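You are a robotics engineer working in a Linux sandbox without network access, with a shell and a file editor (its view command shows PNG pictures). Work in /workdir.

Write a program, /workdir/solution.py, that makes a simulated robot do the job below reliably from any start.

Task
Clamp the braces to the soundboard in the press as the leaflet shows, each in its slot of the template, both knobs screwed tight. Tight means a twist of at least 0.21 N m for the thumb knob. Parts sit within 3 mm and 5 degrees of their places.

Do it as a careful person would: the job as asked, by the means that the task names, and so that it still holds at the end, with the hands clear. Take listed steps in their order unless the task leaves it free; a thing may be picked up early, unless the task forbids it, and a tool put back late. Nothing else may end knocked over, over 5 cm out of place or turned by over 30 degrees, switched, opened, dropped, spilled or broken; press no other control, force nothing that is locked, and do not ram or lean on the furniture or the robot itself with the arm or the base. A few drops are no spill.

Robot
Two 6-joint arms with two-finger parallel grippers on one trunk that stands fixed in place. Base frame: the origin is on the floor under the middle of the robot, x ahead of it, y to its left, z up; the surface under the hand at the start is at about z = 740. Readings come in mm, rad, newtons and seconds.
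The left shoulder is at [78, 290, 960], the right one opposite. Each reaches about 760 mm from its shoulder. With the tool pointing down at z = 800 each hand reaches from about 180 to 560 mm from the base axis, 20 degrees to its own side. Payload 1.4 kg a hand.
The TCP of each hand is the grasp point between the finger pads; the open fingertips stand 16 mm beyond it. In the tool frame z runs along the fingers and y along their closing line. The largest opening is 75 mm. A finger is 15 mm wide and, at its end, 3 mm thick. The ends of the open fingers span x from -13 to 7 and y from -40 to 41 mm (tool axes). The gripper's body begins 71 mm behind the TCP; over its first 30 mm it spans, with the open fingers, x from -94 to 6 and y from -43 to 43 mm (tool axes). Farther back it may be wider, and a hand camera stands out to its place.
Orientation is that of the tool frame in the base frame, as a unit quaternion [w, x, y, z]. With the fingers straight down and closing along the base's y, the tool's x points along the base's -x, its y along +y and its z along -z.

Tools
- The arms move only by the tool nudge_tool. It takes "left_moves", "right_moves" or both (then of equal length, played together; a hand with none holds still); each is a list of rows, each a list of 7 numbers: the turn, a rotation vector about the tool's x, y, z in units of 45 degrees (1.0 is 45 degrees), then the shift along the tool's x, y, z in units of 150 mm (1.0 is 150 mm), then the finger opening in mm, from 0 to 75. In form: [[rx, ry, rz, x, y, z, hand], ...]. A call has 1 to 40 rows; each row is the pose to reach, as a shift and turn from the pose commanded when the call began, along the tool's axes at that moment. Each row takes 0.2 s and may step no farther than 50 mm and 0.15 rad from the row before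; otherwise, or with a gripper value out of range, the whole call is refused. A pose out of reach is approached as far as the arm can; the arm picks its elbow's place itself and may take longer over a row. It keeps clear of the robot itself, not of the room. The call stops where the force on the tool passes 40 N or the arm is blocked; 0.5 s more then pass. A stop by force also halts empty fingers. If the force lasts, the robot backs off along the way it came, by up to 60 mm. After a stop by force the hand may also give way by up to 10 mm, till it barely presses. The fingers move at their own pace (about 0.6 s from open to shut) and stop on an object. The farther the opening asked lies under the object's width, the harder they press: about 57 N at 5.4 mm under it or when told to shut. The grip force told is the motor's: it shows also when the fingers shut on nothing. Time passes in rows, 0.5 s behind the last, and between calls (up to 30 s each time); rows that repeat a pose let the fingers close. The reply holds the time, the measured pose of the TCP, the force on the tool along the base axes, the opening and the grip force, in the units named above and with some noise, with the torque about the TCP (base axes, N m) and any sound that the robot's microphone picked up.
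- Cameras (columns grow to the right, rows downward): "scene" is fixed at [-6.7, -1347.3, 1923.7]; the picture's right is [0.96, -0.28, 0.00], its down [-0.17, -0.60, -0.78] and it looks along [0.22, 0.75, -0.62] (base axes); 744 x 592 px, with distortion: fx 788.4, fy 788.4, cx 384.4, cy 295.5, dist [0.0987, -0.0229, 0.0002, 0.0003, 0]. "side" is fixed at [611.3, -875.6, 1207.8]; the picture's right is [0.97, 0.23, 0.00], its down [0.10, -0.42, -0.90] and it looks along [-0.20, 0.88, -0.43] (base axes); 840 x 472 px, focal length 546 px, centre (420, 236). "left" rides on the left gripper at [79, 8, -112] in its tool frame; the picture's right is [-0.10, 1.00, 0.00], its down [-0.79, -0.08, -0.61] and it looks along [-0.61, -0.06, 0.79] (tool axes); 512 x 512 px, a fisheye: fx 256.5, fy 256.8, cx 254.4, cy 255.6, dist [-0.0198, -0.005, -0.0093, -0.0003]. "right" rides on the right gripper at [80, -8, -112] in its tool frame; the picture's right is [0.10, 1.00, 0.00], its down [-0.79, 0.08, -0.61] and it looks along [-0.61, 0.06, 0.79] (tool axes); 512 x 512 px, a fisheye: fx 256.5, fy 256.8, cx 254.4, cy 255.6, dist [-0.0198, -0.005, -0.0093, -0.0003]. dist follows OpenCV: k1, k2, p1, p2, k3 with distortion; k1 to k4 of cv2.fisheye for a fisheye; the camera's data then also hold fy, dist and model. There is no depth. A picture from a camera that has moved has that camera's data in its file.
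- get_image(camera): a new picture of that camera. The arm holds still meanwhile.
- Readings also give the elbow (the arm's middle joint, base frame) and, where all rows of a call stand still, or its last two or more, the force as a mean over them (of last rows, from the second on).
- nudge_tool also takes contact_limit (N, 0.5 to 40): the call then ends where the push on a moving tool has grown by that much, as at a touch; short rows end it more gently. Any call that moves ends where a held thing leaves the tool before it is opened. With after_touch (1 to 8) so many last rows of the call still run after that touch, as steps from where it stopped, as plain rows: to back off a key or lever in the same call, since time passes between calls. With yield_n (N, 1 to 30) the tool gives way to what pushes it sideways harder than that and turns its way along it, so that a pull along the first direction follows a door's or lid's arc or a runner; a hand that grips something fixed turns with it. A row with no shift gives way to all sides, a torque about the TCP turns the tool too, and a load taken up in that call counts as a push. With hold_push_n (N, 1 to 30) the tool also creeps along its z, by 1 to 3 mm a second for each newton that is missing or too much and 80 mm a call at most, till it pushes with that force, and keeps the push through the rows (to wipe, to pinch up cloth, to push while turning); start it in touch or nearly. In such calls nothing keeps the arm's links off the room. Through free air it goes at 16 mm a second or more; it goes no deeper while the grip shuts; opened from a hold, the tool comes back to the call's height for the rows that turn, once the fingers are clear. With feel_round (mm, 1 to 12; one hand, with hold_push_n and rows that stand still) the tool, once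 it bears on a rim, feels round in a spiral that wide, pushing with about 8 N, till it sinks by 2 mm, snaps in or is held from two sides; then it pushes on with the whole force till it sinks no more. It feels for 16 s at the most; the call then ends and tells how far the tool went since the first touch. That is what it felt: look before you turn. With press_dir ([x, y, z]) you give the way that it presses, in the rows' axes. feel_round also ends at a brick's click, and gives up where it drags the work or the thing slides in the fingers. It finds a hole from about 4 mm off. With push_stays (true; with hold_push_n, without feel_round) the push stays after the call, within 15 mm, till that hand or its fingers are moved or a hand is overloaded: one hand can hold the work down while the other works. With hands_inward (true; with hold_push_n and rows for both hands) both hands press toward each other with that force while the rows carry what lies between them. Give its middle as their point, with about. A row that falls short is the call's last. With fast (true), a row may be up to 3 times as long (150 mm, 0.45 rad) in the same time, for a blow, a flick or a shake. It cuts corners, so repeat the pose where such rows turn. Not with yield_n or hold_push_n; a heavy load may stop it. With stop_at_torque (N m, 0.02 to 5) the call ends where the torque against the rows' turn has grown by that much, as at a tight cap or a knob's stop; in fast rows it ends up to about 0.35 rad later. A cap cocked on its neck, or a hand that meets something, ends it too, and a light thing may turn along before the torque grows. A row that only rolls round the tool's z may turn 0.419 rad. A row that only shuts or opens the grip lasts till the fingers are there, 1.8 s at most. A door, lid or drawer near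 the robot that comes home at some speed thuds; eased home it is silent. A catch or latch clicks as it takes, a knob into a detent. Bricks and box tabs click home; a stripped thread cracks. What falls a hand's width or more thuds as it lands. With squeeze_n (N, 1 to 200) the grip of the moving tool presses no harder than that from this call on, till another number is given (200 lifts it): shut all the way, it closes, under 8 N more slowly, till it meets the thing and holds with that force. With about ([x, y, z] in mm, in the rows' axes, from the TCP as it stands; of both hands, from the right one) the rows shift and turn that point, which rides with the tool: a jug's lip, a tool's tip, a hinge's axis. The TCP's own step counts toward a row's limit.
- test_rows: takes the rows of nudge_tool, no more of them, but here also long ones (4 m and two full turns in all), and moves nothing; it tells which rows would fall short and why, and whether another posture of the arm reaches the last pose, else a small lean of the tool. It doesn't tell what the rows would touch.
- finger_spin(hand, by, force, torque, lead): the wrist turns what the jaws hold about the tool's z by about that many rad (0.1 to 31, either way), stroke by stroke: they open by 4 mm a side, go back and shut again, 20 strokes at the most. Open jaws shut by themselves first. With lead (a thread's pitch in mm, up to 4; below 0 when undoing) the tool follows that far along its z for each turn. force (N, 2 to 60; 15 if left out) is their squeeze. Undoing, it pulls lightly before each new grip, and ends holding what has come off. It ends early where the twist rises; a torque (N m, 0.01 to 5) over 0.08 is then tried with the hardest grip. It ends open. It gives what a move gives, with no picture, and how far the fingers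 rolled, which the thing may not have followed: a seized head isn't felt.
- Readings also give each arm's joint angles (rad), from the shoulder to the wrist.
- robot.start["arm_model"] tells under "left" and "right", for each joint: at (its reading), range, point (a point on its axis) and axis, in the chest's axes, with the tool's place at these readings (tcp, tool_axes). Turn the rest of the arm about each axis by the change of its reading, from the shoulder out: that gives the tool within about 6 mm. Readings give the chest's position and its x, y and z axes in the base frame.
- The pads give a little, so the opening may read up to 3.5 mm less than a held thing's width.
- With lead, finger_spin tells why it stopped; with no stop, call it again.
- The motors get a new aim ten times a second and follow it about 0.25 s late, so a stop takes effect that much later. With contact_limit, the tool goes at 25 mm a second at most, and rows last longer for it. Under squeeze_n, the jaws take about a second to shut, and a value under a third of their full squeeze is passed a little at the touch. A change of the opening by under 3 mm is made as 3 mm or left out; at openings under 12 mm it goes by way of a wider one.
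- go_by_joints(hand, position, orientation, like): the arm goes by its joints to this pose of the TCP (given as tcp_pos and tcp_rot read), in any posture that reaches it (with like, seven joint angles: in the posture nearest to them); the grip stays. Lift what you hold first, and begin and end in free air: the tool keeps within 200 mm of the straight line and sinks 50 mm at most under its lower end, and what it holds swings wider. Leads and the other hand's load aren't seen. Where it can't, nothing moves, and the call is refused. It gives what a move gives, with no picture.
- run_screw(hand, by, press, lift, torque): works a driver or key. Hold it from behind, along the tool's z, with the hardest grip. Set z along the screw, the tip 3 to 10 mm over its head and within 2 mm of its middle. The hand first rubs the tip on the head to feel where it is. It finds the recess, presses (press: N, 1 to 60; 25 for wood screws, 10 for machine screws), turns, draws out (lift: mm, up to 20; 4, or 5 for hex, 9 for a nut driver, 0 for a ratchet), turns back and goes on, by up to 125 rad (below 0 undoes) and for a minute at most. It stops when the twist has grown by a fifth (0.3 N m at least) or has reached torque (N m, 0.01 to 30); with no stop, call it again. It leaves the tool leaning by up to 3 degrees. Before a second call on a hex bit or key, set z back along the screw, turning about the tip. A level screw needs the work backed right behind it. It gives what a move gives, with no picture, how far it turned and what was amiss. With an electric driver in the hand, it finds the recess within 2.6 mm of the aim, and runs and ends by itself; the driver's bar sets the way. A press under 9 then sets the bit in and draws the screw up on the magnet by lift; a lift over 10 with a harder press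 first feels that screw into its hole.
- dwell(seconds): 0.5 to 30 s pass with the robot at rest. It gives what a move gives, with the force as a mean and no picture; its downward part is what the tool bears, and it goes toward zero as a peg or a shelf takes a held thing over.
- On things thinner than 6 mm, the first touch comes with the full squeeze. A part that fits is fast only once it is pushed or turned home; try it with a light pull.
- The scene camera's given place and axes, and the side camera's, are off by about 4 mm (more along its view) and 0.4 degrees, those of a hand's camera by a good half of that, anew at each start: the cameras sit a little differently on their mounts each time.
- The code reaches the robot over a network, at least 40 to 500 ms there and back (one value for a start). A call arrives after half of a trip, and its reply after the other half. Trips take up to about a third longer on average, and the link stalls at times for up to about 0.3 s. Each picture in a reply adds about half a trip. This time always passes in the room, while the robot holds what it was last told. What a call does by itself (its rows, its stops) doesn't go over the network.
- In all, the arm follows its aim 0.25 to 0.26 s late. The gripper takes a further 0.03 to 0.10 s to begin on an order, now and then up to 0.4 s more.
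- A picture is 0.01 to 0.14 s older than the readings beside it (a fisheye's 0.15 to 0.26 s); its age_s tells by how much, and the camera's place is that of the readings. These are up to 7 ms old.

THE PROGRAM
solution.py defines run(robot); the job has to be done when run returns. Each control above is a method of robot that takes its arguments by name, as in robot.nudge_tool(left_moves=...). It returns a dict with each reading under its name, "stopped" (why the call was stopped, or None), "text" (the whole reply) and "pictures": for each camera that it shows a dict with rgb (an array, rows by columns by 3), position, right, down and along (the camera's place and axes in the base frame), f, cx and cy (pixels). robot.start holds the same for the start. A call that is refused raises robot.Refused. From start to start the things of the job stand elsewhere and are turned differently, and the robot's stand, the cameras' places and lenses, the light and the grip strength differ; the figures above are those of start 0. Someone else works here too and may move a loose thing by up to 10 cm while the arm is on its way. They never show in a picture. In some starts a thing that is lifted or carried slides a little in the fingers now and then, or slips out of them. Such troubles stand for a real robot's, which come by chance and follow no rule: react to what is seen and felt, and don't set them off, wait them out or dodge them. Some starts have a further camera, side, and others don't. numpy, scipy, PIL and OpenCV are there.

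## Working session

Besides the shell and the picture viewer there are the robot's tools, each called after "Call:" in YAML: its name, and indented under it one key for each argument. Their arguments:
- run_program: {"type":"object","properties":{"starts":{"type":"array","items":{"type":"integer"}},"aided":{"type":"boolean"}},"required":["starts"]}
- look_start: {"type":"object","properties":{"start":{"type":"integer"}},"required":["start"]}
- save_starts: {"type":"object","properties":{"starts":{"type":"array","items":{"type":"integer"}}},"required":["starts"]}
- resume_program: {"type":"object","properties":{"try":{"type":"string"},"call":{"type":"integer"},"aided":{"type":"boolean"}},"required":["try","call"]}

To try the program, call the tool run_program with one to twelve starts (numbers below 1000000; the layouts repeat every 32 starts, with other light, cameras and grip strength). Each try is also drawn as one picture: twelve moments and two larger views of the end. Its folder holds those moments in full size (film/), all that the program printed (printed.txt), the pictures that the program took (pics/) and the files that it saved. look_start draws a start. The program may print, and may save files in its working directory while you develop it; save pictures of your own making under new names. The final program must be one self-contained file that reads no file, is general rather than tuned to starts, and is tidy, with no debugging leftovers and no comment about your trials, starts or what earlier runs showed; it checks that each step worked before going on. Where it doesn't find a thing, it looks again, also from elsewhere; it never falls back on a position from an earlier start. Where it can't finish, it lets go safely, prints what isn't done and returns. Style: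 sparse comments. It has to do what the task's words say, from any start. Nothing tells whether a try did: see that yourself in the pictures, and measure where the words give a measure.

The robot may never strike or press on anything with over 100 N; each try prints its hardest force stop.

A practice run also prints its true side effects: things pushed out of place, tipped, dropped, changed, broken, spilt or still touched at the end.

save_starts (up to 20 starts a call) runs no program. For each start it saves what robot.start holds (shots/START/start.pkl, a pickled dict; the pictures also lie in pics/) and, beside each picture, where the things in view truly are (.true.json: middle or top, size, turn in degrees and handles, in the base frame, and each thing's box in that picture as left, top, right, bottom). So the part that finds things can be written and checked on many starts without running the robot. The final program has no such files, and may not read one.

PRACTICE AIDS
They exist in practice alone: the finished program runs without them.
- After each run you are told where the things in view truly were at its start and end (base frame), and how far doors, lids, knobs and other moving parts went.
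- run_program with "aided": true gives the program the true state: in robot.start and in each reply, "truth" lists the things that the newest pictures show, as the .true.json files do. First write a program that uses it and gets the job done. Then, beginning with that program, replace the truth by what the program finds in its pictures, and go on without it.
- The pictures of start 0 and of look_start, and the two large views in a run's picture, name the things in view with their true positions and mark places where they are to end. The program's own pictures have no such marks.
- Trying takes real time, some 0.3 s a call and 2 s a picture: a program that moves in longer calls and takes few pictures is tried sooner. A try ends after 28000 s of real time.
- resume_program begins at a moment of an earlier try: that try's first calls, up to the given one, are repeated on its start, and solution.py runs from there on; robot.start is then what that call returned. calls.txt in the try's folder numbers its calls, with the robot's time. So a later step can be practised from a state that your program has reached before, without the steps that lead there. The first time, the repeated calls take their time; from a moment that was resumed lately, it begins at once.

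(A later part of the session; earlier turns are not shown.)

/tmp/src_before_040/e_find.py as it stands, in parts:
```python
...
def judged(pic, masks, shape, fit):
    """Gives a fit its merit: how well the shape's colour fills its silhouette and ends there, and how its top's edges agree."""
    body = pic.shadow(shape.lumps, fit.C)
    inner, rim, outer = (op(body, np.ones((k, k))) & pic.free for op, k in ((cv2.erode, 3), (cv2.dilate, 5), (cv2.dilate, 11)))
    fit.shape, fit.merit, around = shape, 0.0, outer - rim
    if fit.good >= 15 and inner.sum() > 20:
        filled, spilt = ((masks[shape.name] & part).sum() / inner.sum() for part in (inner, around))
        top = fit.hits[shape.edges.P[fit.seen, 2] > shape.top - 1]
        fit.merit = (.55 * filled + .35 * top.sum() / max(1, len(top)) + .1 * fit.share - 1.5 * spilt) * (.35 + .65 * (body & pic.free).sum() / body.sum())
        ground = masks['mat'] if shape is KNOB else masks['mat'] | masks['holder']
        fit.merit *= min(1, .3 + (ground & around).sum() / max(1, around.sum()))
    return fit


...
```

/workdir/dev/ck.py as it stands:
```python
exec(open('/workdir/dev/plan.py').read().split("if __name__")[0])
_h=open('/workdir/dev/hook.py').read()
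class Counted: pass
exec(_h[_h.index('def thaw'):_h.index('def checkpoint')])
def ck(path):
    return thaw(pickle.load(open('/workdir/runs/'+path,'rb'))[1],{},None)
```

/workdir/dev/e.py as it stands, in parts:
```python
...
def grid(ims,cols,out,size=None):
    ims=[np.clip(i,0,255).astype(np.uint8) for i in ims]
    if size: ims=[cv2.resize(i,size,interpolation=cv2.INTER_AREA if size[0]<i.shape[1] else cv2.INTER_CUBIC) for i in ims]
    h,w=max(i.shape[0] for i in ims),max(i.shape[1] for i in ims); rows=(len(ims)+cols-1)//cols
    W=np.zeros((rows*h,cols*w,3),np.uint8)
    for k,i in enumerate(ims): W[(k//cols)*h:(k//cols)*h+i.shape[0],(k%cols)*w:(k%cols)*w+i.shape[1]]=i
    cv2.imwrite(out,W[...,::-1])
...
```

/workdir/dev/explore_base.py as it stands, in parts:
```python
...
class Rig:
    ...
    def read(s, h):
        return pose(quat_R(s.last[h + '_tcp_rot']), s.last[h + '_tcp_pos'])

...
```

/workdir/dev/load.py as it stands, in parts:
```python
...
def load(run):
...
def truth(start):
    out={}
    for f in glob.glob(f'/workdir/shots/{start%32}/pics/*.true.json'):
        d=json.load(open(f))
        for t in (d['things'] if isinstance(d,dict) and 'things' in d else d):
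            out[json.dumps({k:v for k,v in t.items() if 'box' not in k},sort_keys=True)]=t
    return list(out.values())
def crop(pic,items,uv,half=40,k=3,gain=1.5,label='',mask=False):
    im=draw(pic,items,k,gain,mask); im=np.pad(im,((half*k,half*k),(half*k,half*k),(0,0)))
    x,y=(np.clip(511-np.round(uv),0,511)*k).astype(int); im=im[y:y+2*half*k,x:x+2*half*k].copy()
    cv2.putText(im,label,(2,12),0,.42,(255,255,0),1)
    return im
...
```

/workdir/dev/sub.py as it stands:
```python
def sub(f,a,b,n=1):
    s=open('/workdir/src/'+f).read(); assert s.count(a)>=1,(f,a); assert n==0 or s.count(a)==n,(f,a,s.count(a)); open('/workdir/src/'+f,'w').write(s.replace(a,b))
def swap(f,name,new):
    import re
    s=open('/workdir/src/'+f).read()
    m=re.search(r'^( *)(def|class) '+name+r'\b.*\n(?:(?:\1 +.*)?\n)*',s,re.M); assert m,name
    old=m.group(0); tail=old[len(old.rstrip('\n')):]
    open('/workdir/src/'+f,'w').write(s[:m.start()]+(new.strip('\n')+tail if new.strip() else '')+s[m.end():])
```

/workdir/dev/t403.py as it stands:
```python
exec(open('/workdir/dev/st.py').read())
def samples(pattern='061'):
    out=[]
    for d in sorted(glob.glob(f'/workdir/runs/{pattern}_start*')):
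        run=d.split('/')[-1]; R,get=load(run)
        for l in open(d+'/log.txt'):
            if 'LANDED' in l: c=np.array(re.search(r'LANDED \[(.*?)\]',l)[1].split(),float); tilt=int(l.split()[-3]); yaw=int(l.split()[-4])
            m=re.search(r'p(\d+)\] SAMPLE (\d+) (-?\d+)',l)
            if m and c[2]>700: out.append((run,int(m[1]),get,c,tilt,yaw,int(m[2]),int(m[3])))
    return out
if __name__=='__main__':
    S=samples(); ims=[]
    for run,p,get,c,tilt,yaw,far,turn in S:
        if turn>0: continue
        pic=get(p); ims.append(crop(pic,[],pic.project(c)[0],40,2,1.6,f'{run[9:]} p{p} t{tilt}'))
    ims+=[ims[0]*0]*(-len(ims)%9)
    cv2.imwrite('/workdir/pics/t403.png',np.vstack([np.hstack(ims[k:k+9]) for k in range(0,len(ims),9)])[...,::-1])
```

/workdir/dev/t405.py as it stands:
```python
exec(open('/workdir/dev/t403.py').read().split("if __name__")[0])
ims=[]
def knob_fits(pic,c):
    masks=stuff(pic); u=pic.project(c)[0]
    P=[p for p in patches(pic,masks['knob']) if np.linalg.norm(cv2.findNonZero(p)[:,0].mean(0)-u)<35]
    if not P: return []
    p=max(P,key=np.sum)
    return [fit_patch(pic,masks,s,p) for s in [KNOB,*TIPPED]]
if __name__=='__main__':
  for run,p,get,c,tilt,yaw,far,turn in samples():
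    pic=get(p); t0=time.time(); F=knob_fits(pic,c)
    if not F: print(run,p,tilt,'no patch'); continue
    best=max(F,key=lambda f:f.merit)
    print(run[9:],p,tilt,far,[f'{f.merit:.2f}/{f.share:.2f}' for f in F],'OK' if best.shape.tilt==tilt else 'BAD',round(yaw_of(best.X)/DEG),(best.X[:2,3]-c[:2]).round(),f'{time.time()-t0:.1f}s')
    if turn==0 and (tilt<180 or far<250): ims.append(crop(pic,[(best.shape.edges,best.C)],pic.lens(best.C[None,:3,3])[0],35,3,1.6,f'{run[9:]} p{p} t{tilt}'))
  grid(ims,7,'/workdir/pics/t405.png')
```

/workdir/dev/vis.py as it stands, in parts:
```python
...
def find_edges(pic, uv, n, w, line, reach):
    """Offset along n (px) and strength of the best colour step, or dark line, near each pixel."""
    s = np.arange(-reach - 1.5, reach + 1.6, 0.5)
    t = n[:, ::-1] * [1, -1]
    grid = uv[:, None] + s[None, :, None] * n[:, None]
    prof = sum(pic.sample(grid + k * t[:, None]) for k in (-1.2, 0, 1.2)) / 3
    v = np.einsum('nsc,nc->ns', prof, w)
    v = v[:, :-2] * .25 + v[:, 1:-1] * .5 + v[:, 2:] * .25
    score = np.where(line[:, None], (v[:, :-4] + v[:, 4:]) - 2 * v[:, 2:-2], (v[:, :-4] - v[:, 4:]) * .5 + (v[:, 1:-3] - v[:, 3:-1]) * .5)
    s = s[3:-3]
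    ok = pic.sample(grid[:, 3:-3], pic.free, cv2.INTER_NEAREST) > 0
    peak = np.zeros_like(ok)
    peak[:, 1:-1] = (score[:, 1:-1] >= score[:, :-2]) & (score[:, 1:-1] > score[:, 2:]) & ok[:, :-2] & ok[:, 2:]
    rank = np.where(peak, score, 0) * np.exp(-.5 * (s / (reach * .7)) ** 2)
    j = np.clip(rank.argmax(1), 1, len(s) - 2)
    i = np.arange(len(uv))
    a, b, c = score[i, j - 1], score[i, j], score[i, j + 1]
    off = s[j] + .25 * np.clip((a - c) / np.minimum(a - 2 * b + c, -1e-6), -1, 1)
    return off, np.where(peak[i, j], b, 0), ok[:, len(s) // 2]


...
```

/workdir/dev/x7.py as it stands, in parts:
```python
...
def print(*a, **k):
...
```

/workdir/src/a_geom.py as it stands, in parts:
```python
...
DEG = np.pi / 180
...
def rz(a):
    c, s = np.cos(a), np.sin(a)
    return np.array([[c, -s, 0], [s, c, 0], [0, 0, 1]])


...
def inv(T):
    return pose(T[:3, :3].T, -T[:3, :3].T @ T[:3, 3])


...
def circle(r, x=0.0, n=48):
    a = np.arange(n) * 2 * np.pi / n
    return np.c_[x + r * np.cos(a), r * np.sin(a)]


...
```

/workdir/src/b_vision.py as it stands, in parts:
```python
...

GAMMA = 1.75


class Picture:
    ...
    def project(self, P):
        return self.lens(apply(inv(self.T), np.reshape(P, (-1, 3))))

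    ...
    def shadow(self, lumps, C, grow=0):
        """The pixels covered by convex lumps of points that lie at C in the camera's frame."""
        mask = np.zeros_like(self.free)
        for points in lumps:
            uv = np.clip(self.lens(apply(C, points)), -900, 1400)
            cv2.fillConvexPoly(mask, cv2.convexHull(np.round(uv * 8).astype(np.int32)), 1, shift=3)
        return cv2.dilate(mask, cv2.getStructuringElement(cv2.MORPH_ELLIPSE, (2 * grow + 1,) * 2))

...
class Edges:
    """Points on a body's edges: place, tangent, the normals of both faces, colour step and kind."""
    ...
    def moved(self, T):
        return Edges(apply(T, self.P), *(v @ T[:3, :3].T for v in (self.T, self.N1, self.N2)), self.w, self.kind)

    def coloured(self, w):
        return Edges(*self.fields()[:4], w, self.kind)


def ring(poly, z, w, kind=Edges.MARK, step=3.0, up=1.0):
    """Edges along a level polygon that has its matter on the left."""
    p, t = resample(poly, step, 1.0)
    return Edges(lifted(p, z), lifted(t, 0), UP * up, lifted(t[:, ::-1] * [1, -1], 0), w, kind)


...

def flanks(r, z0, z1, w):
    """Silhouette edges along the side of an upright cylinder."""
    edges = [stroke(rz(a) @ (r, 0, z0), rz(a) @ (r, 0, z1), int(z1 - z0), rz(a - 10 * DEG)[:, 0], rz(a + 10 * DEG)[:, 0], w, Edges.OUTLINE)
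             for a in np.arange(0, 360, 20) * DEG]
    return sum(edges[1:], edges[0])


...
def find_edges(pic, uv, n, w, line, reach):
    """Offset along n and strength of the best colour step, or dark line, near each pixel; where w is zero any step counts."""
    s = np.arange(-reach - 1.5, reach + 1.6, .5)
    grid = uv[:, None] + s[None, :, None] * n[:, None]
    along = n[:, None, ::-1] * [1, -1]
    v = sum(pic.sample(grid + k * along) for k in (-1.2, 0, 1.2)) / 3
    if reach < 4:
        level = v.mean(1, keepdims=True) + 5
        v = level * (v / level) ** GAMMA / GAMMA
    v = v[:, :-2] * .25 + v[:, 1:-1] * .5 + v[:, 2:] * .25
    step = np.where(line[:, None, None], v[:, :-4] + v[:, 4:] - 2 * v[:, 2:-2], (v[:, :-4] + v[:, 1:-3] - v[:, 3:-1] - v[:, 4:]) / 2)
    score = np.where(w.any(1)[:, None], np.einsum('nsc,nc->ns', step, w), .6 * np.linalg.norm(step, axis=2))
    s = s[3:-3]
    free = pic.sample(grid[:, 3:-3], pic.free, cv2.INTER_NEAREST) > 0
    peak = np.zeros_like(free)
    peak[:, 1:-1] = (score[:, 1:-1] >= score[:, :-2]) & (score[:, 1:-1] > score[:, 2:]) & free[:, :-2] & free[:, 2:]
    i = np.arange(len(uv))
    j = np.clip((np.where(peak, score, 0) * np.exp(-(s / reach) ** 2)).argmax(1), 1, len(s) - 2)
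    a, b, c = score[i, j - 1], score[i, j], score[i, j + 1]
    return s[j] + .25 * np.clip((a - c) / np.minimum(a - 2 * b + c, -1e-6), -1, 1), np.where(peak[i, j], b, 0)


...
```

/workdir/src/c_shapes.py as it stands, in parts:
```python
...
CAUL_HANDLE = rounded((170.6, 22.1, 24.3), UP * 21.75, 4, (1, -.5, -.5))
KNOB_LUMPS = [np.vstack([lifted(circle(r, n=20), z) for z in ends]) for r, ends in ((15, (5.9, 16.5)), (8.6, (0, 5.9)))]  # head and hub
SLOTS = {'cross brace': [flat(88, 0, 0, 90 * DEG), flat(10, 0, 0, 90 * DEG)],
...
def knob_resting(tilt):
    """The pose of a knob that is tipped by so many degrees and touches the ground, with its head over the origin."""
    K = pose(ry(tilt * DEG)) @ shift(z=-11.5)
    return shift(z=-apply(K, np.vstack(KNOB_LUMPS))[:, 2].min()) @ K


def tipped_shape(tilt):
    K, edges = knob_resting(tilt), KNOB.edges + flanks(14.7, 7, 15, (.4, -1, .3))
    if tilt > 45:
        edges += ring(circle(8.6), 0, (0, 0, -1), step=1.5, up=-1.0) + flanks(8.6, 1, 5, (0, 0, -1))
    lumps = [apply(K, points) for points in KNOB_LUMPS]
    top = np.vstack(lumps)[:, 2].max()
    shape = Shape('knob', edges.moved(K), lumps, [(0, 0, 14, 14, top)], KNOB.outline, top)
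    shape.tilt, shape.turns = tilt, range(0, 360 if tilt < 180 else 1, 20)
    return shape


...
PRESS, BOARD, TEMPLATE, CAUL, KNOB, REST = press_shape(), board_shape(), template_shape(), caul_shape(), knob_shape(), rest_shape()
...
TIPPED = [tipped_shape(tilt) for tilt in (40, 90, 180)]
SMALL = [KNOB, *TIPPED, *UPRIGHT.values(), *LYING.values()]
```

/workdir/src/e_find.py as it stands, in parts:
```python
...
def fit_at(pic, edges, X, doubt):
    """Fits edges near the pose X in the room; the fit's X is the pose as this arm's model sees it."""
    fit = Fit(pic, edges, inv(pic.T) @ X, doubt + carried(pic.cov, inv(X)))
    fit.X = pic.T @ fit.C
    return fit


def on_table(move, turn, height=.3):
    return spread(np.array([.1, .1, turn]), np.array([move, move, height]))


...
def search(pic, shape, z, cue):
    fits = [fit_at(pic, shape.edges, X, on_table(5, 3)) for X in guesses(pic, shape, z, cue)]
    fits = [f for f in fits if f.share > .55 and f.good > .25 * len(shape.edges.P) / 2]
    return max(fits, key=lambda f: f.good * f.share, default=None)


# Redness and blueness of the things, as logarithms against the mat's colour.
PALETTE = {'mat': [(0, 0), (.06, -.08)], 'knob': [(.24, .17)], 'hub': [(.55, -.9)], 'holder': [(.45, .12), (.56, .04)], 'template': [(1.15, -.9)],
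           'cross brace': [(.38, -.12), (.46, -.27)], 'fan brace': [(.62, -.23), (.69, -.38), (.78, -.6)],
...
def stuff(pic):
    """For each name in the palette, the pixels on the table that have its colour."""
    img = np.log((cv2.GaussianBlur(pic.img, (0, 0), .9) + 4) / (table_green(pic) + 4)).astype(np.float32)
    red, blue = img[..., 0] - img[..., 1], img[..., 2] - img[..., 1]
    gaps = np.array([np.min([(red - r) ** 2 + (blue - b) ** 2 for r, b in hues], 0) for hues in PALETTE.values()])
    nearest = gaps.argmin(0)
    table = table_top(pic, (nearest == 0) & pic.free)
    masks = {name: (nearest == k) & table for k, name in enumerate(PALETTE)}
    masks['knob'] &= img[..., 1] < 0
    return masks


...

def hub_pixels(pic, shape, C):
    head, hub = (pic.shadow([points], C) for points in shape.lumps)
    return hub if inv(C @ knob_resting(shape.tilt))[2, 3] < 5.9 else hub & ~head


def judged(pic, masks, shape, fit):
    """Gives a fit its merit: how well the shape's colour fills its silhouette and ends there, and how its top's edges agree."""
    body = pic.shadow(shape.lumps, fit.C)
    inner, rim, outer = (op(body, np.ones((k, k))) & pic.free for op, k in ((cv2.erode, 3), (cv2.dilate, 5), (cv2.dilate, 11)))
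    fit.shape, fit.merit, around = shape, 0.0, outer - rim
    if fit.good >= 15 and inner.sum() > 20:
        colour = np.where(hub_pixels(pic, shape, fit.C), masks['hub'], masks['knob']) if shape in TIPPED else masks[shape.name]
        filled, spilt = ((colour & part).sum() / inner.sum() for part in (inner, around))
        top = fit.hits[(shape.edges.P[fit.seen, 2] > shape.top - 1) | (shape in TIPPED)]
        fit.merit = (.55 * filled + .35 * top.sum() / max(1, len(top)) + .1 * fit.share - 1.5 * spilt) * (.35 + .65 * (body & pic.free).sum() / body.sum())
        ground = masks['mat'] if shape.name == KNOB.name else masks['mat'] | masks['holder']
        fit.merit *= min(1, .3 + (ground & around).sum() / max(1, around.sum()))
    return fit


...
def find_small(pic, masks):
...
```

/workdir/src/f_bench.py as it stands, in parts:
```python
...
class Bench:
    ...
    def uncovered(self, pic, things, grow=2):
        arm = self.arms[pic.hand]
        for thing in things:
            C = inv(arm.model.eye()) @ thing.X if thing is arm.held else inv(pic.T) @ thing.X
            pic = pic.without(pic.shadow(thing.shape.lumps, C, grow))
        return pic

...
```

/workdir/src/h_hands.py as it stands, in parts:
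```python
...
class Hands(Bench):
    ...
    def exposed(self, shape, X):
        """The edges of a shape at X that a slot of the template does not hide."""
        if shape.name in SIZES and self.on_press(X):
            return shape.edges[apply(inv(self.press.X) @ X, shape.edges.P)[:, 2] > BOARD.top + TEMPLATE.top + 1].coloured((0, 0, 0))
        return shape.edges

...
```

View /workdir/pics/t405.png

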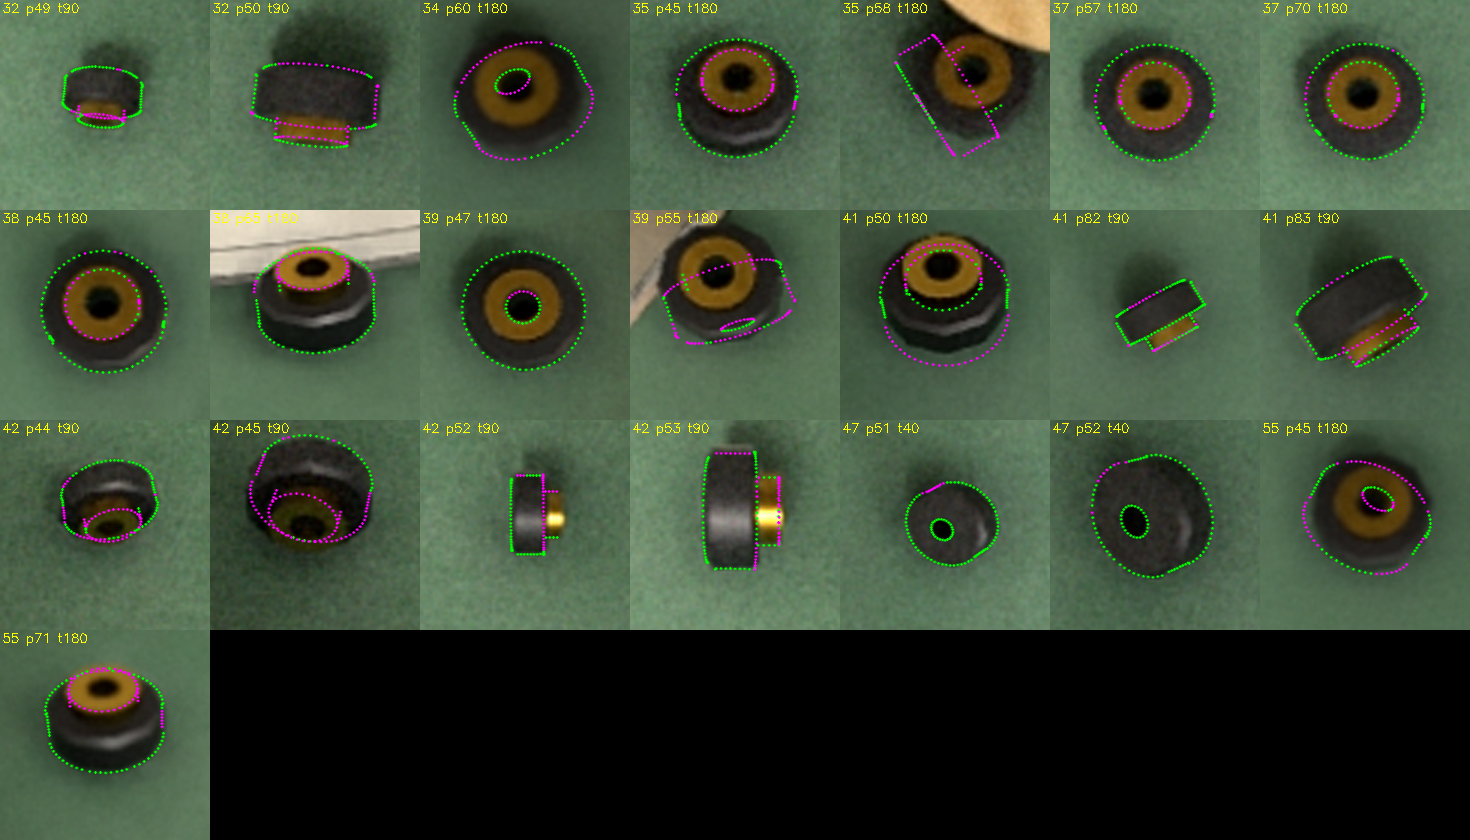

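```bash
cd /workdir; python - <<'E'
exec(open('dev/sub.py').read())
sub('e_find.py','''        colour = np.where(hub_pixels(pic, shape, fit.C), masks['hub'], masks['knob']) if shape in TIPPED else masks[shape.name]
        filled, spilt = ((colour & part).sum() / inner.sum() for part in (inner, around))
''','''        filled, spilt = ((masks[shape.name] & part).sum() / inner.sum() for part in (inner, around))
        if shape.name == KNOB.name:
            filled -= 2 * hub_mismatch(pic, masks['hub'], fit.C @ knob_resting(shape.tilt)) / inner.sum()
''')
swap('e_find.py','hub_pixels','''def hub_mismatch(pic, brass, C):
    """The number of pixels on a knob at C that are brass where its hub does not show, or the other way round."""
    head, hub = (pic.shadow([points], C) for points in KNOB_LUMPS)
    shown = hub if inv(C)[2, 3] < 5.9 else hub & ~head
    solid = cv2.morphologyEx(brass, cv2.MORPH_CLOSE, np.ones((13, 13)))
    return cv2.erode((shown ^ solid) & (head | hub), np.ones((2, 2))).sum()
''')
sub('e_find.py','''    masks['knob'] &= img[..., 1] < 0
''','''    masks['hub'] = cv2.morphologyEx(masks['hub'], cv2.MORPH_OPEN, np.ones((2, 2)))
    masks['knob'] = masks['knob'] & (img[..., 1] < 0) | cv2.dilate(masks['hub'], np.ones((7, 7))) & ~masks['mat']
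''')
E
python - <<'E'
exec(open('/workdir/dev/load.py').read())
print([t for t in truth(0) if 'knob' in t['name']][0])
E
python dev/t405.py | cut -c1-100
```

```text
{'name': 'thumb knob', 'centre': [599.0, 425.0, 748.0], 'size': [31.0, 31.0, 17.0], 'yaw': -78.0, 'tilt': 0, 'foot_top_z': [740.0, 757.0], 'box': [395, 285, 410, 298]}
32 49 90 290 ['0.37/0.49', '0.61/0.61', '0.69/0.72', '0.11/0.36'] OK 39 [-5.  7.] 0.3s
32 50 90 200 ['0.27/0.24', '0.41/0.32', '0.61/0.44', '-0.02/0.24'] OK 41 [-5.  8.] 0.3s
32 51 90 200 ['0.33/0.19', '0.40/0.31', '0.71/0.58', '-0.06/0.20'] OK 42 [-5.  7.] 0.3s
32 52 90 200 ['0.28/0.24', '0.45/0.37', '0.65/0.50', '0.07/0.23'] OK 42 [-5.  7.] 0.3s
34 59 180 290 ['0.35/0.82', '0.48/0.75', '0.37/0.42', '0.75/0.66'] OK -144 [-12.   9.] 0.2s
34 60 180 200 ['0.43/0.88', '0.38/0.65', '-0.02/0.30', '0.76/0.60'] OK 61 [-10.   8.] 0.3s
34 61 180 200 ['0.28/0.79', '0.39/0.64', '0.17/0.37', '0.73/0.61'] OK 91 [-11.   7.] 0.3s
34 62 180 200 ['0.56/0.89', '0.38/0.58', '0.00/0.37', '0.73/0.54'] OK -142 [-12.   9.] 0.3s
35 44 180 290 ['0.31/0.80', '0.47/0.75', '0.39/0.48', '0.74/0.63'] OK -147 [ 2. -4.] 0.2s
35 45 180 200 ['0.24/0.73', '0.42/0.66', '0.30/0.35', '0.66/0.52'] OK -152 [ 3. -6.] 0.3s
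35 46 180 200 ['0.25/0.74', '0.37/0.61', '0.19/0.41', '0.75/0.66'] OK 46 [ 4. -6.] 0.3s
35 47 180 200 ['0.25/0.73', '0.38/0.64', '0.25/0.29', '0.75/0.67'] OK 177 [ 4. -4.] 0.3s
35 57 180 290 ['0.52/0.76', '0.33/0.53', '0.12/0.29', '0.63/0.46'] OK -171 [ 1. -3.] 0.2s
35 58 180 200 ['0.45/0.69', '0.30/0.49', '0.09/0.33', '0.64/0.42'] OK -174 [ 0. -4.] 0.2s
35 59 180 200 ['0.50/0.76', '0.28/0.46', '0.04/0.34', '0.64/0.46'] OK -154 [ 1. -5.] 0.2s
35 60 180 200 ['0.50/0.66', '0.28/0.44', '0.01/0.28', '0.61/0.37'] OK 158 [ 1. -3.] 0.2s
37 56 180 290 ['0.63/1.00', '0.55/0.79', '0.34/0.42', '0.76/0.72'] OK -179 [ 0. -3.] 0.2s
37 57 180 200 ['0.52/0.82', '0.47/0.64', '0.15/0.37', '0.71/0.52'] OK -140 [ 1. -5.] 0.2s
37 58 180 200 ['0.60/0.93', '0.44/0.60', '-0.02/0.29', '0.77/0.61'] OK 53 [ 2. -5.] 0.2s
37 59 180 200 ['0.47/0.72', '0.43/0.58', '0.13/0.32', '0.71/0.54'] OK 165 [ 1. -3.] 0.2s
37 69 180 290 ['0.49/0.81', '0.56/0.73', '0.31/0.40', '0.65/0.55'] OK 155 [ 1. -1.] 0.2s
37 70 180 200 ['0.56/0.80', '0.43/0.58', '0.06/0.29', '0.77/0.67'] OK 57 [ 1. -2.] 0.2s
37 71 180 200 ['0.61/0.97', '0.45/0.61', '0.08/0.36', '0.74/0.57'] OK 153 [ 1. -5.] 0.2s
37 72 180 200 ['0.49/0.74', '0.42/0.54', '0.11/0.27', '0.69/0.50'] OK 69 [ 2. -3.] 0.2s
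38 44 180 290 ['0.44/0.87', '0.52/0.76', '0.30/0.42', '0.76/0.61'] OK 79 [-7.  5.] 0.2s
38 45 180 200 ['0.45/0.90', '0.45/0.68', '0.08/0.35', '0.77/0.59'] OK 72 [-6.  3.] 0.2s
38 46 180 200 ['0.45/0.90', '0.45/0.69', '0.09/0.34', '0.79/0.64'] OK 102 [-6.  4.] 0.2s
38 47 180 200 ['0.50/0.88', '0.39/0.58', '-0.01/0.33', '0.79/0.63'] OK 72 [-6.  6.] 0.2s
38 64 180 290 ['0.53/0.38', '0.46/0.61', '0.46/0.59', '0.56/0.55'] OK 174 [-1.  2.] 0.2s
38 65 180 200 ['0.43/0.49', '0.34/0.49', '0.33/0.46', '0.49/0.47'] OK -174 [2. 5.] 0.2s
38 66 180 200 ['0.43/0.46', '0.34/0.39', '0.33/0.40', '0.57/0.63'] OK -167 [-0.  5.] 0.2s
38 67 180 200 ['0.41/0.40', '0.34/0.50', '0.29/0.36', '0.50/0.46'] OK 174 [1. 3.] 0.2s
39 46 180 290 ['0.50/0.91', '0.51/0.73', '0.38/0.40', '0.79/0.66'] OK -143 [-5. 12.] 0.2s
39 47 180 200 ['0.47/0.91', '0.44/0.69', '0.11/0.37', '0.76/0.61'] OK 80 [-5.  9.] 0.2s
39 48 180 200 ['0.45/0.90', '0.43/0.67', '0.16/0.41', '0.78/0.66'] OK 64 [-5. 10.] 0.2s
39 49 180 200 ['0.53/0.91', '0.43/0.62', '0.03/0.34', '0.77/0.62'] OK 67 [-5. 11.] 0.2s
39 54 180 290 ['0.40/0.82', '0.51/0.74', '0.34/0.50', '0.68/0.65'] OK -139 [-8. 11.] 0.2s
39 55 180 200 ['0.33/0.80', '0.42/0.66', '0.21/0.33', '0.70/0.55'] OK -148 [-9. 12.] 0.3s
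39 56 180 200 ['0.43/0.91', '0.43/0.71', '0.03/0.38', '0.73/0.59'] OK 90 [-8. 10.] 0.3s
39 57 180 200 ['0.46/0.92', '0.42/0.68', '0.03/0.41', '0.71/0.55'] OK -148 [-9. 11.] 0.2s
41 49 180 290 ['0.27/0.78', '0.48/0.80', '0.29/0.44', '0.65/0.61'] OK 55 [-8.  6.] 0.2s
41 50 180 200 ['0.26/0.76', '0.45/0.73', '0.32/0.43', '0.62/0.59'] OK -144 [-7.  3.] 0.3s
41 51 180 200 ['0.23/0.74', '0.43/0.67', '0.28/0.50', '0.74/0.64'] OK 54 [-8.  4.] 0.3s
41 52 180 200 ['0.21/0.73', '0.37/0.60', '0.33/0.41', '0.63/0.58'] OK -154 [-8.  5.] 0.3s
41 82 90 290 ['0.40/0.28', '0.48/0.35', '0.77/0.74', '0.16/0.22'] OK 60 [-10.   5.] 0.2s
41 83 90 200 ['0.29/0.24', '0.39/0.30', '0.75/0.67', '0.19/0.22'] OK 63 [-9.  6.] 0.2s
41 84 90 200 ['0.33/0.26', '0.40/0.33', '0.73/0.70', '0.09/0.18'] OK 61 [-9.  5.] 0.2s
41 85 90 200 ['0.30/0.20', '0.40/0.32', '0.75/0.67', '0.15/0.17'] OK 60 [-10.   6.] 0.2s
42 44 90 290 ['0.34/0.56', '0.48/0.59', '0.74/0.58', '0.16/0.37'] OK 8 [-1.  1.] 0.2s
42 45 90 200 ['0.34/0.40', '0.37/0.45', '0.64/0.41', '-0.03/0.41'] OK 12 [-0.  5.] 0.2s
42 46 90 200 ['0.28/0.33', '0.37/0.46', '0.64/0.47', '0.00/0.31'] OK 14 [0. 2.] 0.2s
42 47 90 200 ['0.24/0.38', '0.36/0.40', '0.69/0.47', '0.05/0.25'] OK 10 [0. 4.] 0.2s
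42 52 90 290 ['0.44/0.21', '0.49/0.42', '0.75/0.62', '0.14/0.24'] OK 142 [-8.  7.] 0.2s
42 53 90 200 ['0.31/0.24', '0.42/0.35', '0.74/0.60', '0.11/0.23'] OK 140 [-8.  7.] 0.2s
42 54 90 200 ['0.31/0.24', '0.39/0.30', '0.68/0.54', '0.18/0.29'] OK 142 [-8.  7.] 0.2s
42 55 90 200 ['0.43/0.24', '0.48/0.38', '0.80/0.68', '0.08/0.15'] OK 142 [-9.  8.] 0.2s
47 51 40 290 ['0.56/0.56', '0.88/0.90', '0.26/0.37', '0.29/0.46'] OK 150 [-12.  13.] 0.2s
47 52 40 200 ['0.51/0.52', '0.90/0.91', '0.36/0.23', '0.30/0.49'] OK 150 [-13.  14.] 0.2s
47 53 40 200 ['0.49/0.40', '0.92/0.94', '0.37/0.24', '0.25/0.37'] OK 144 [-13.  13.] 0.3s
47 54 40 200 ['0.51/0.46', '0.89/0.92', '0.23/0.27', '0.25/0.37'] OK 147 [-13.  14.] 0.2s
55 44 180 290 ['0.60/0.96', '0.49/0.75', '0.22/0.35', '0.75/0.60'] OK -142 [13. -5.] 0.2s
55 45 180 200 ['0.35/0.82', '0.44/0.69', '0.11/0.35', '0.74/0.58'] OK 58 [12. -5.] 0.2s
55 46 180 200 ['0.34/0.84', '0.41/0.69', '0.09/0.36', '0.77/0.65'] OK 82 [12. -5.] 0.2s
55 47 180 200 ['0.43/0.88', '0.44/0.70', '0.09/0.35', '0.75/0.58'] OK 56 [12. -4.] 0.2s
55 70 180 290 ['0.28/0.69', '0.52/0.74', '0.41/0.52', '0.65/0.51'] OK -164 [ 12. -13.] 0.2s
55 71 180 200 ['0.24/0.57', '0.35/0.41', '0.37/0.43', '0.61/0.48'] OK -169 [ 13. -10.] 0.2s
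55 72 180 200 ['0.22/0.64', '0.47/0.69', '0.36/0.48', '0.66/0.52'] OK -162 [ 12. -13.] 0.2s
55 73 180 200 ['0.19/0.60', '0.39/0.57', '0.32/0.45', '0.60/0.50'] OK -179 [ 12. -11.] 0.2s
```

View /workdir/pics/t405.png

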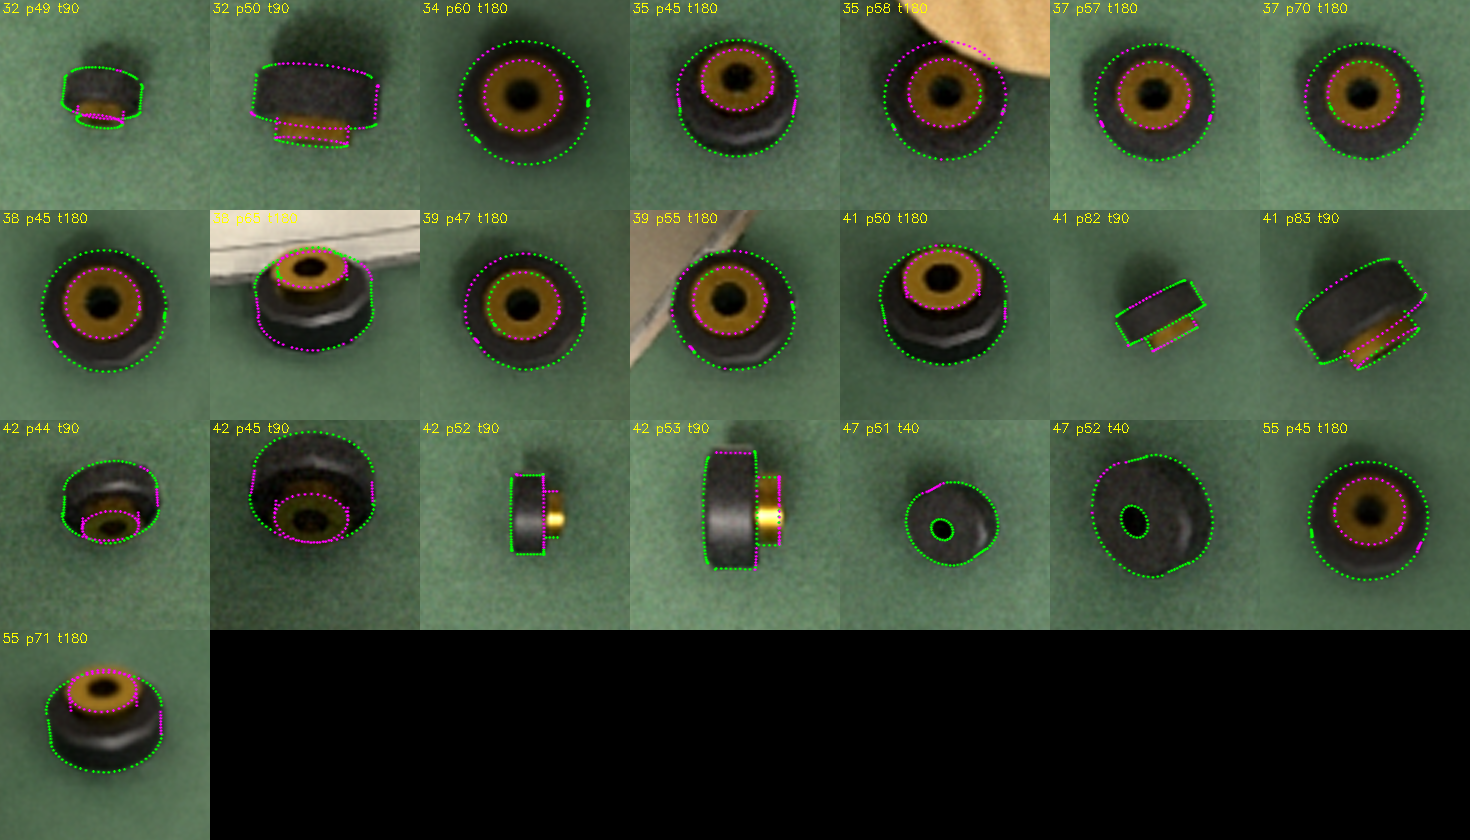

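```bash
cd /workdir; cat > dev/t406.py <<'E'
exec(open('/workdir/dev/t405.py').read().split("if __name__=='__main__':\n  for")[0])
S=[]
for run,p,get,c,tilt,yaw,far,turn in samples():
    if tilt<50 or far>200: continue
    pic=get(p); best=max(knob_fits(pic,c),key=lambda f:f.merit); S.append((pic,tilt,best.X))
for r,z,fr,w in [(8.6,0,14.7,(1,0,-1)),(9,0,14.7,(1,0,-1)),(9,-.6,14.7,(1,0,-1)),(9.3,0,14.7,(1,0,-1)),(8.2,0,14.7,(1,0,-1)),(9,0,15.2,(1,0,-1)),(9,0,15.2,(1,.3,-.5)),(9,0,15.2,(0,0,0)),(8.6,0,15.2,(1,.3,-.5)),(9,0,15.6,(1,0,-1))]:
    E=KNOB.edges + flanks(fr, 7, 15, (.4, -1, .3))+ring(circle(r), z, w, step=1.5, up=-1.0) + flanks(r, 1, 5, w)
    res={90:[],180:[]}
    for pic,tilt,X in S: res[tilt].append(fit_at(pic,E.moved(knob_resting(tilt)),X,on_table(1,3,.4)).share)
    print(r,z,fr,w,{k:(round(np.mean(v),2),round(min(v),2)) for k,v in res.items()})
E
python dev/t406.py
```

```text
8.6 0 14.7 (1, 0, -1) {90: (np.float64(0.57), 0.37), 180: (np.float64(0.89), 0.63)}
9 0 14.7 (1, 0, -1) {90: (np.float64(0.57), 0.34), 180: (np.float64(0.88), 0.57)}
9 -0.6 14.7 (1, 0, -1) {90: (np.float64(0.54), 0.27), 180: (np.float64(0.88), 0.7)}
9.3 0 14.7 (1, 0, -1) {90: (np.float64(0.55), 0.33), 180: (np.float64(0.81), 0.57)}
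8.2 0 14.7 (1, 0, -1) {90: (np.float64(0.55), 0.37), 180: (np.float64(0.75), 0.54)}
9 0 15.2 (1, 0, -1) {90: (np.float64(0.61), 0.45), 180: (np.float64(0.91), 0.62)}
9 0 15.2 (1, 0.3, -0.5) {90: (np.float64(0.57), 0.34), 180: (np.float64(0.92), 0.69)}
9 0 15.2 (0, 0, 0) {90: (np.float64(0.72), 0.62), 180: (np.float64(0.92), 0.64)}
8.6 0 15.2 (1, 0.3, -0.5) {90: (np.float64(0.58), 0.39), 180: (np.float64(0.91), 0.71)}
9 0 15.6 (1, 0, -1) {90: (np.float64(0.58), 0.41), 180: (np.float64(0.89), 0.62)}
```

```bash
cd /workdir; python - <<'E'
exec(open('dev/sub.py').read())
sub('c_shapes.py','''KNOB.edges + flanks(14.7, 7, 15, (.4, -1, .3))''','''KNOB.edges + flanks(15.2, 7, 15)''')
sub('c_shapes.py','''ring(circle(8.6), 0, (0, 0, -1), step=1.5, up=-1.0) + flanks(8.6, 1, 5, (0, 0, -1))''','''ring(circle(8.9), 0, ANY, step=1.5, up=-1.0) + flanks(8.9, 1, 5)''')
sub('c_shapes.py','(8.6, (0, 5.9))','(8.9, (0, 5.9))')
sub('b_vision.py','def flanks(r, z0, z1, w):','def flanks(r, z0, z1):')
sub('b_vision.py','rz(a + 10 * DEG)[:, 0], w, Edges.OUTLINE)','rz(a + 10 * DEG)[:, 0], ANY, Edges.OUTLINE)')
sub('b_vision.py','GAMMA = 1.75\n','GAMMA = 1.75\nANY = (0, 0, 0)  # a colour step of any kind\n')
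sub('b_vision.py','''near each pixel; where w is zero any step counts."""''','''near each pixel."""''')
import re
s=open('/workdir/src/h_hands.py').read(); print(s.count('coloured((0, 0, 0))')); open('/workdir/src/h_hands.py','w').write(s.replace('coloured((0, 0, 0))','coloured(ANY)'))
E
python dev/t405.py | awk '{print $9, $0}' | cut -c1-90 | sort | awk 'NR%4==0 || /BAD/'
cat > dev/t407.py <<'E'
# regression: scans of recorded runs, old against new
import sys
exec(open('/workdir/dev/st.py').read())
OLD={}
for f in sorted(glob.glob('/workdir/old/src_ctx18b/*.py')): exec(open(f).read(),OLD)
n=0;t_old=t_new=0
for d in sorted(glob.glob(f'/workdir/runs/{sys.argv[1]}_start*')):
    run=d.split('/')[-1]; R,get=load(run); L=open(d+'/log.txt').read().split('\n')
    b=ck(run+'/ck_5.pkl'); b.__class__=Job; big=[t for t in b.things if t.shape not in SMALL]
    knobstage=False
    for l in L:
        knobstage|='done the caul' in l
        m=re.search(r'p(\d+)\] scan',l)
        if not m: continue
        pic=get(int(m[1])); t0=time.time(); mo=OLD['stuff'](pic); cover=b.uncovered(pic,[t for t in big if not (knobstage and t.shape is CAUL)],3)
        A=OLD['find_small'](cover,mo); t1=time.time(); B=find_small(cover,stuff(pic)); t_old+=t1-t0; t_new+=time.time()-t1; n+=1
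        f=lambda F:sorted((x.shape.name[:4],round(x.shape.top),int(x.X[0,3]),int(x.X[1,3]),round(x.merit,2)) for x in F)
        a,c=f(A),f(B)
        same=lambda u,v:u[:2]==v[:2] and abs(u[2]-v[2])+abs(u[3]-v[3])<4
        da=[u for u in a if not any(same(u,v) for v in c)]; dc=[v for v in c if not any(same(u,v) for u in a)]
        if da or dc: print(run,m[1],'close' if pic.T[2,3]<975 else '','old',da,'new',dc,flush=True)
print(n,t_old/n,t_new/n)
E
(timeout 550 python dev/t407.py 058 > /tmp/a.txt 2>&1 &) ; timeout 550 python dev/t407.py 059 > /tmp/b.txt 2>&1; sleep 10; cat /tmp/a.txt /tmp/b.txt
```

```text
3
OK 32 52 90 200 ['0.28/0.24', '0.49/0.43', '0.71/0.65', '0.04/0.27'] OK 42 [-5.  7.] 0.2s
OK 34 62 180 200 ['0.56/0.89', '0.39/0.59', '0.02/0.36', '0.89/0.93'] OK -140 [-12.   9.] 
OK 35 47 180 200 ['0.25/0.73', '0.41/0.68', '0.22/0.33', '0.87/0.95'] OK -177 [ 4. -4.] 0.
OK 35 60 180 200 ['0.50/0.66', '0.30/0.48', '0.04/0.28', '0.79/0.73'] OK 155 [ 1. -3.] 0.2
OK 37 59 180 200 ['0.47/0.72', '0.41/0.53', '0.10/0.24', '0.85/0.87'] OK 164 [ 1. -4.] 0.2
OK 37 72 180 200 ['0.49/0.74', '0.40/0.53', '0.15/0.30', '0.86/0.91'] OK 67 [ 2. -3.] 0.2s
OK 38 47 180 200 ['0.50/0.88', '0.40/0.61', '-0.01/0.27', '0.88/0.87'] OK 82 [-6.  5.] 0.2
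OK 38 67 180 200 ['0.41/0.40', '0.33/0.46', '0.31/0.44', '0.44/0.30'] OK 173 [4. 4.] 0.2s
OK 39 49 180 200 ['0.53/0.91', '0.45/0.65', '-0.00/0.29', '0.90/0.94'] OK 70 [-5. 11.] 0.2
OK 39 57 180 200 ['0.46/0.92', '0.44/0.73', '0.03/0.40', '0.90/0.98'] OK -155 [-9. 11.] 0.
OK 41 52 180 200 ['0.21/0.73', '0.38/0.64', '0.33/0.42', '0.82/0.98'] OK -154 [-8.  5.] 0.
OK 41 85 90 200 ['0.30/0.20', '0.39/0.31', '0.81/0.84', '0.17/0.28'] OK 60 [-9.  6.] 0.2s
OK 42 47 90 200 ['0.24/0.38', '0.38/0.44', '0.80/0.73', '0.11/0.38'] OK 11 [0. 3.] 0.2s
OK 42 55 90 200 ['0.43/0.24', '0.49/0.43', '0.78/0.69', '0.10/0.26'] OK 142 [-9.  8.] 0.2s
OK 47 54 40 200 ['0.51/0.46', '0.91/0.96', '0.28/0.28', '0.24/0.41'] OK 145 [-13.  13.] 0.
OK 55 47 180 200 ['0.43/0.88', '0.46/0.73', '0.11/0.32', '0.90/0.98'] OK 54 [12. -4.] 0.2s
OK 55 73 180 200 ['0.19/0.60', '0.35/0.48', '0.34/0.50', '0.77/0.84'] OK -176 [ 12. -11.] 
058_start339 120  old [('knob', 17, 357, 145, np.float64(0.6))] new [('knob', 30, 356, 141, np.float64(0.62))]
058_start348 133  old [] new [('knob', 30, 533, 125, np.float64(0.58))]
058_start351 125 close old [] new [('knob', 28, 675, 298, np.float64(0.57))]
308 0.04546462715446175 0.1296822451925897
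059_start372 60  old [('fan ', 16, 668, -304, np.float64(0.77))] new []
059_start372 70 close old [('fan ', 16, 487, -558, np.float64(0.89))] new [('fan ', 16, 489, -556, np.float64(0.71))]
320 0.04881670251488686 0.19288180470466615
```

```bash
cd /workdir; cat > dev/t408.py <<'E'
exec(open('/workdir/dev/st.py').read())
ims=[]
for run,p,c in [('058_start339',120,(357,145)),('058_start348',133,(533,125)),('058_start351',125,(675,298)),('059_start372',60,(668,-304)),('059_start372',70,(487,-558))]:
    R,get=load(run); pic=get(p); u=pic.project([*c,748])[0]
    ims.append(crop(pic,[],u,50,3,1.6,f'{run} {p}'))
    m=stuff(pic); q=copy.copy(pic); q.img=np.dstack([m['fan brace']*150+m['hub']*150,m['knob']*150,m['hub']*150]).astype(np.float32)
    ims.append(crop(q,[],u,50,3,1.6,''))
grid(ims[::2]+ims[1::2],5,'/workdir/pics/t408.png')
E
python dev/t408.py
```

```text
(no output)
```

View /workdir/pics/t408.png

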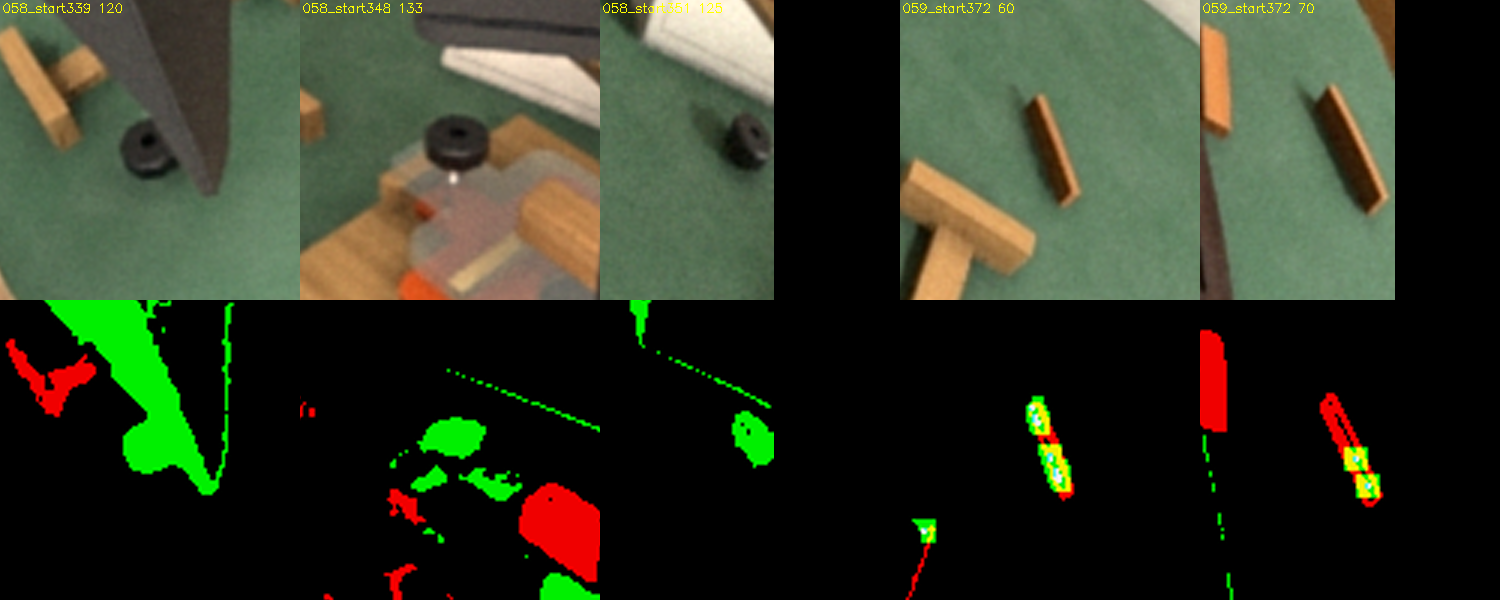

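```bash
cd /workdir; python - <<'E'
exec(open('dev/sub.py').read())
sub('e_find.py',"'hub': [(.55, -.9)], ","")
sub('e_find.py','''    masks['hub'] = cv2.morphologyEx(masks['hub'], cv2.MORPH_OPEN, np.ones((2, 2)))
''','''    masks['hub'] = cv2.morphologyEx((np.abs(red - .5) < .17) & (blue < -.58) & table, cv2.MORPH_OPEN, np.ones((2, 2)))
''')
sub('e_find.py','''            filled -= 2 * hub_mismatch(pic, masks['hub'], fit.C @ knob_resting(shape.tilt)) / inner.sum()
''','''            filled -= 2 * hub_mismatch(pic, masks['hub'], fit.C @ knob_resting(shape.tilt)) / inner.sum() + .15 * (shape in TIPPED)
''')
sub('e_find.py','''"""For each name in the palette, the pixels on the table that have its colour."""''','''"""For each name in the palette, and for a knob's brass hub, the pixels on the table that have its colour."""''')
E
python dev/t405.py > /tmp/c.txt; grep -c OK /tmp/c.txt; grep -v OK /tmp/c.txt; python - <<'E'
import re,numpy as np
r=[]
for l in open('/tmp/c.txt'):
    m=[float(x) for x in re.findall(r"'(-?[\d.]+)/",l)]; t=int(l.split()[2]); k={40:1,90:2,180:3}[t]
    r.append((round(m[k],2),round(m[k]-max(m[:k]+m[k+1:]),2),l[:14]))
print(sorted(r)[:10]); print(sorted(r,key=lambda x:x[1])[:8])
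E
(timeout 550 python dev/t407.py 057 > /tmp/a.txt 2>&1 &) ; timeout 550 python dev/t407.py 05[89] > /tmp/b.txt 2>&1; cat /tmp/a.txt /tmp/b.txt
```

```text
67
38 67 180 200 ['0.41/0.39', '0.25/0.47', '0.23/0.43', '0.38/0.30'] BAD 174 [-1.  4.] 0.2s
[(0.38, -0.03, '38 67 180 200 '), (0.45, 0.05, '42 47 90 200 ['), (0.53, 0.1, '38 65 180 200 '), (0.54, 0.12, '42 45 90 200 ['), (0.58, 0.01, '32 49 90 290 ['), (0.58, 0.08, '42 44 90 290 ['), (0.58, 0.21, '42 46 90 200 ['), (0.58, 0.23, '32 50 90 200 ['), (0.6, 0.18, '38 66 180 200 '), (0.62, 0.3, '41 84 90 200 [')]
[(0.38, -0.03, '38 67 180 200 '), (0.58, 0.01, '32 49 90 290 ['), (0.45, 0.05, '42 47 90 200 ['), (0.58, 0.08, '42 44 90 290 ['), (0.53, 0.1, '38 65 180 200 '), (0.54, 0.12, '42 45 90 200 ['), (0.64, 0.13, '38 64 180 290 '), (0.6, 0.18, '38 66 180 200 ')]
306 0.04802789018045064 0.19789990412643532
628 0.04612332013002626 0.15721971973492083
```

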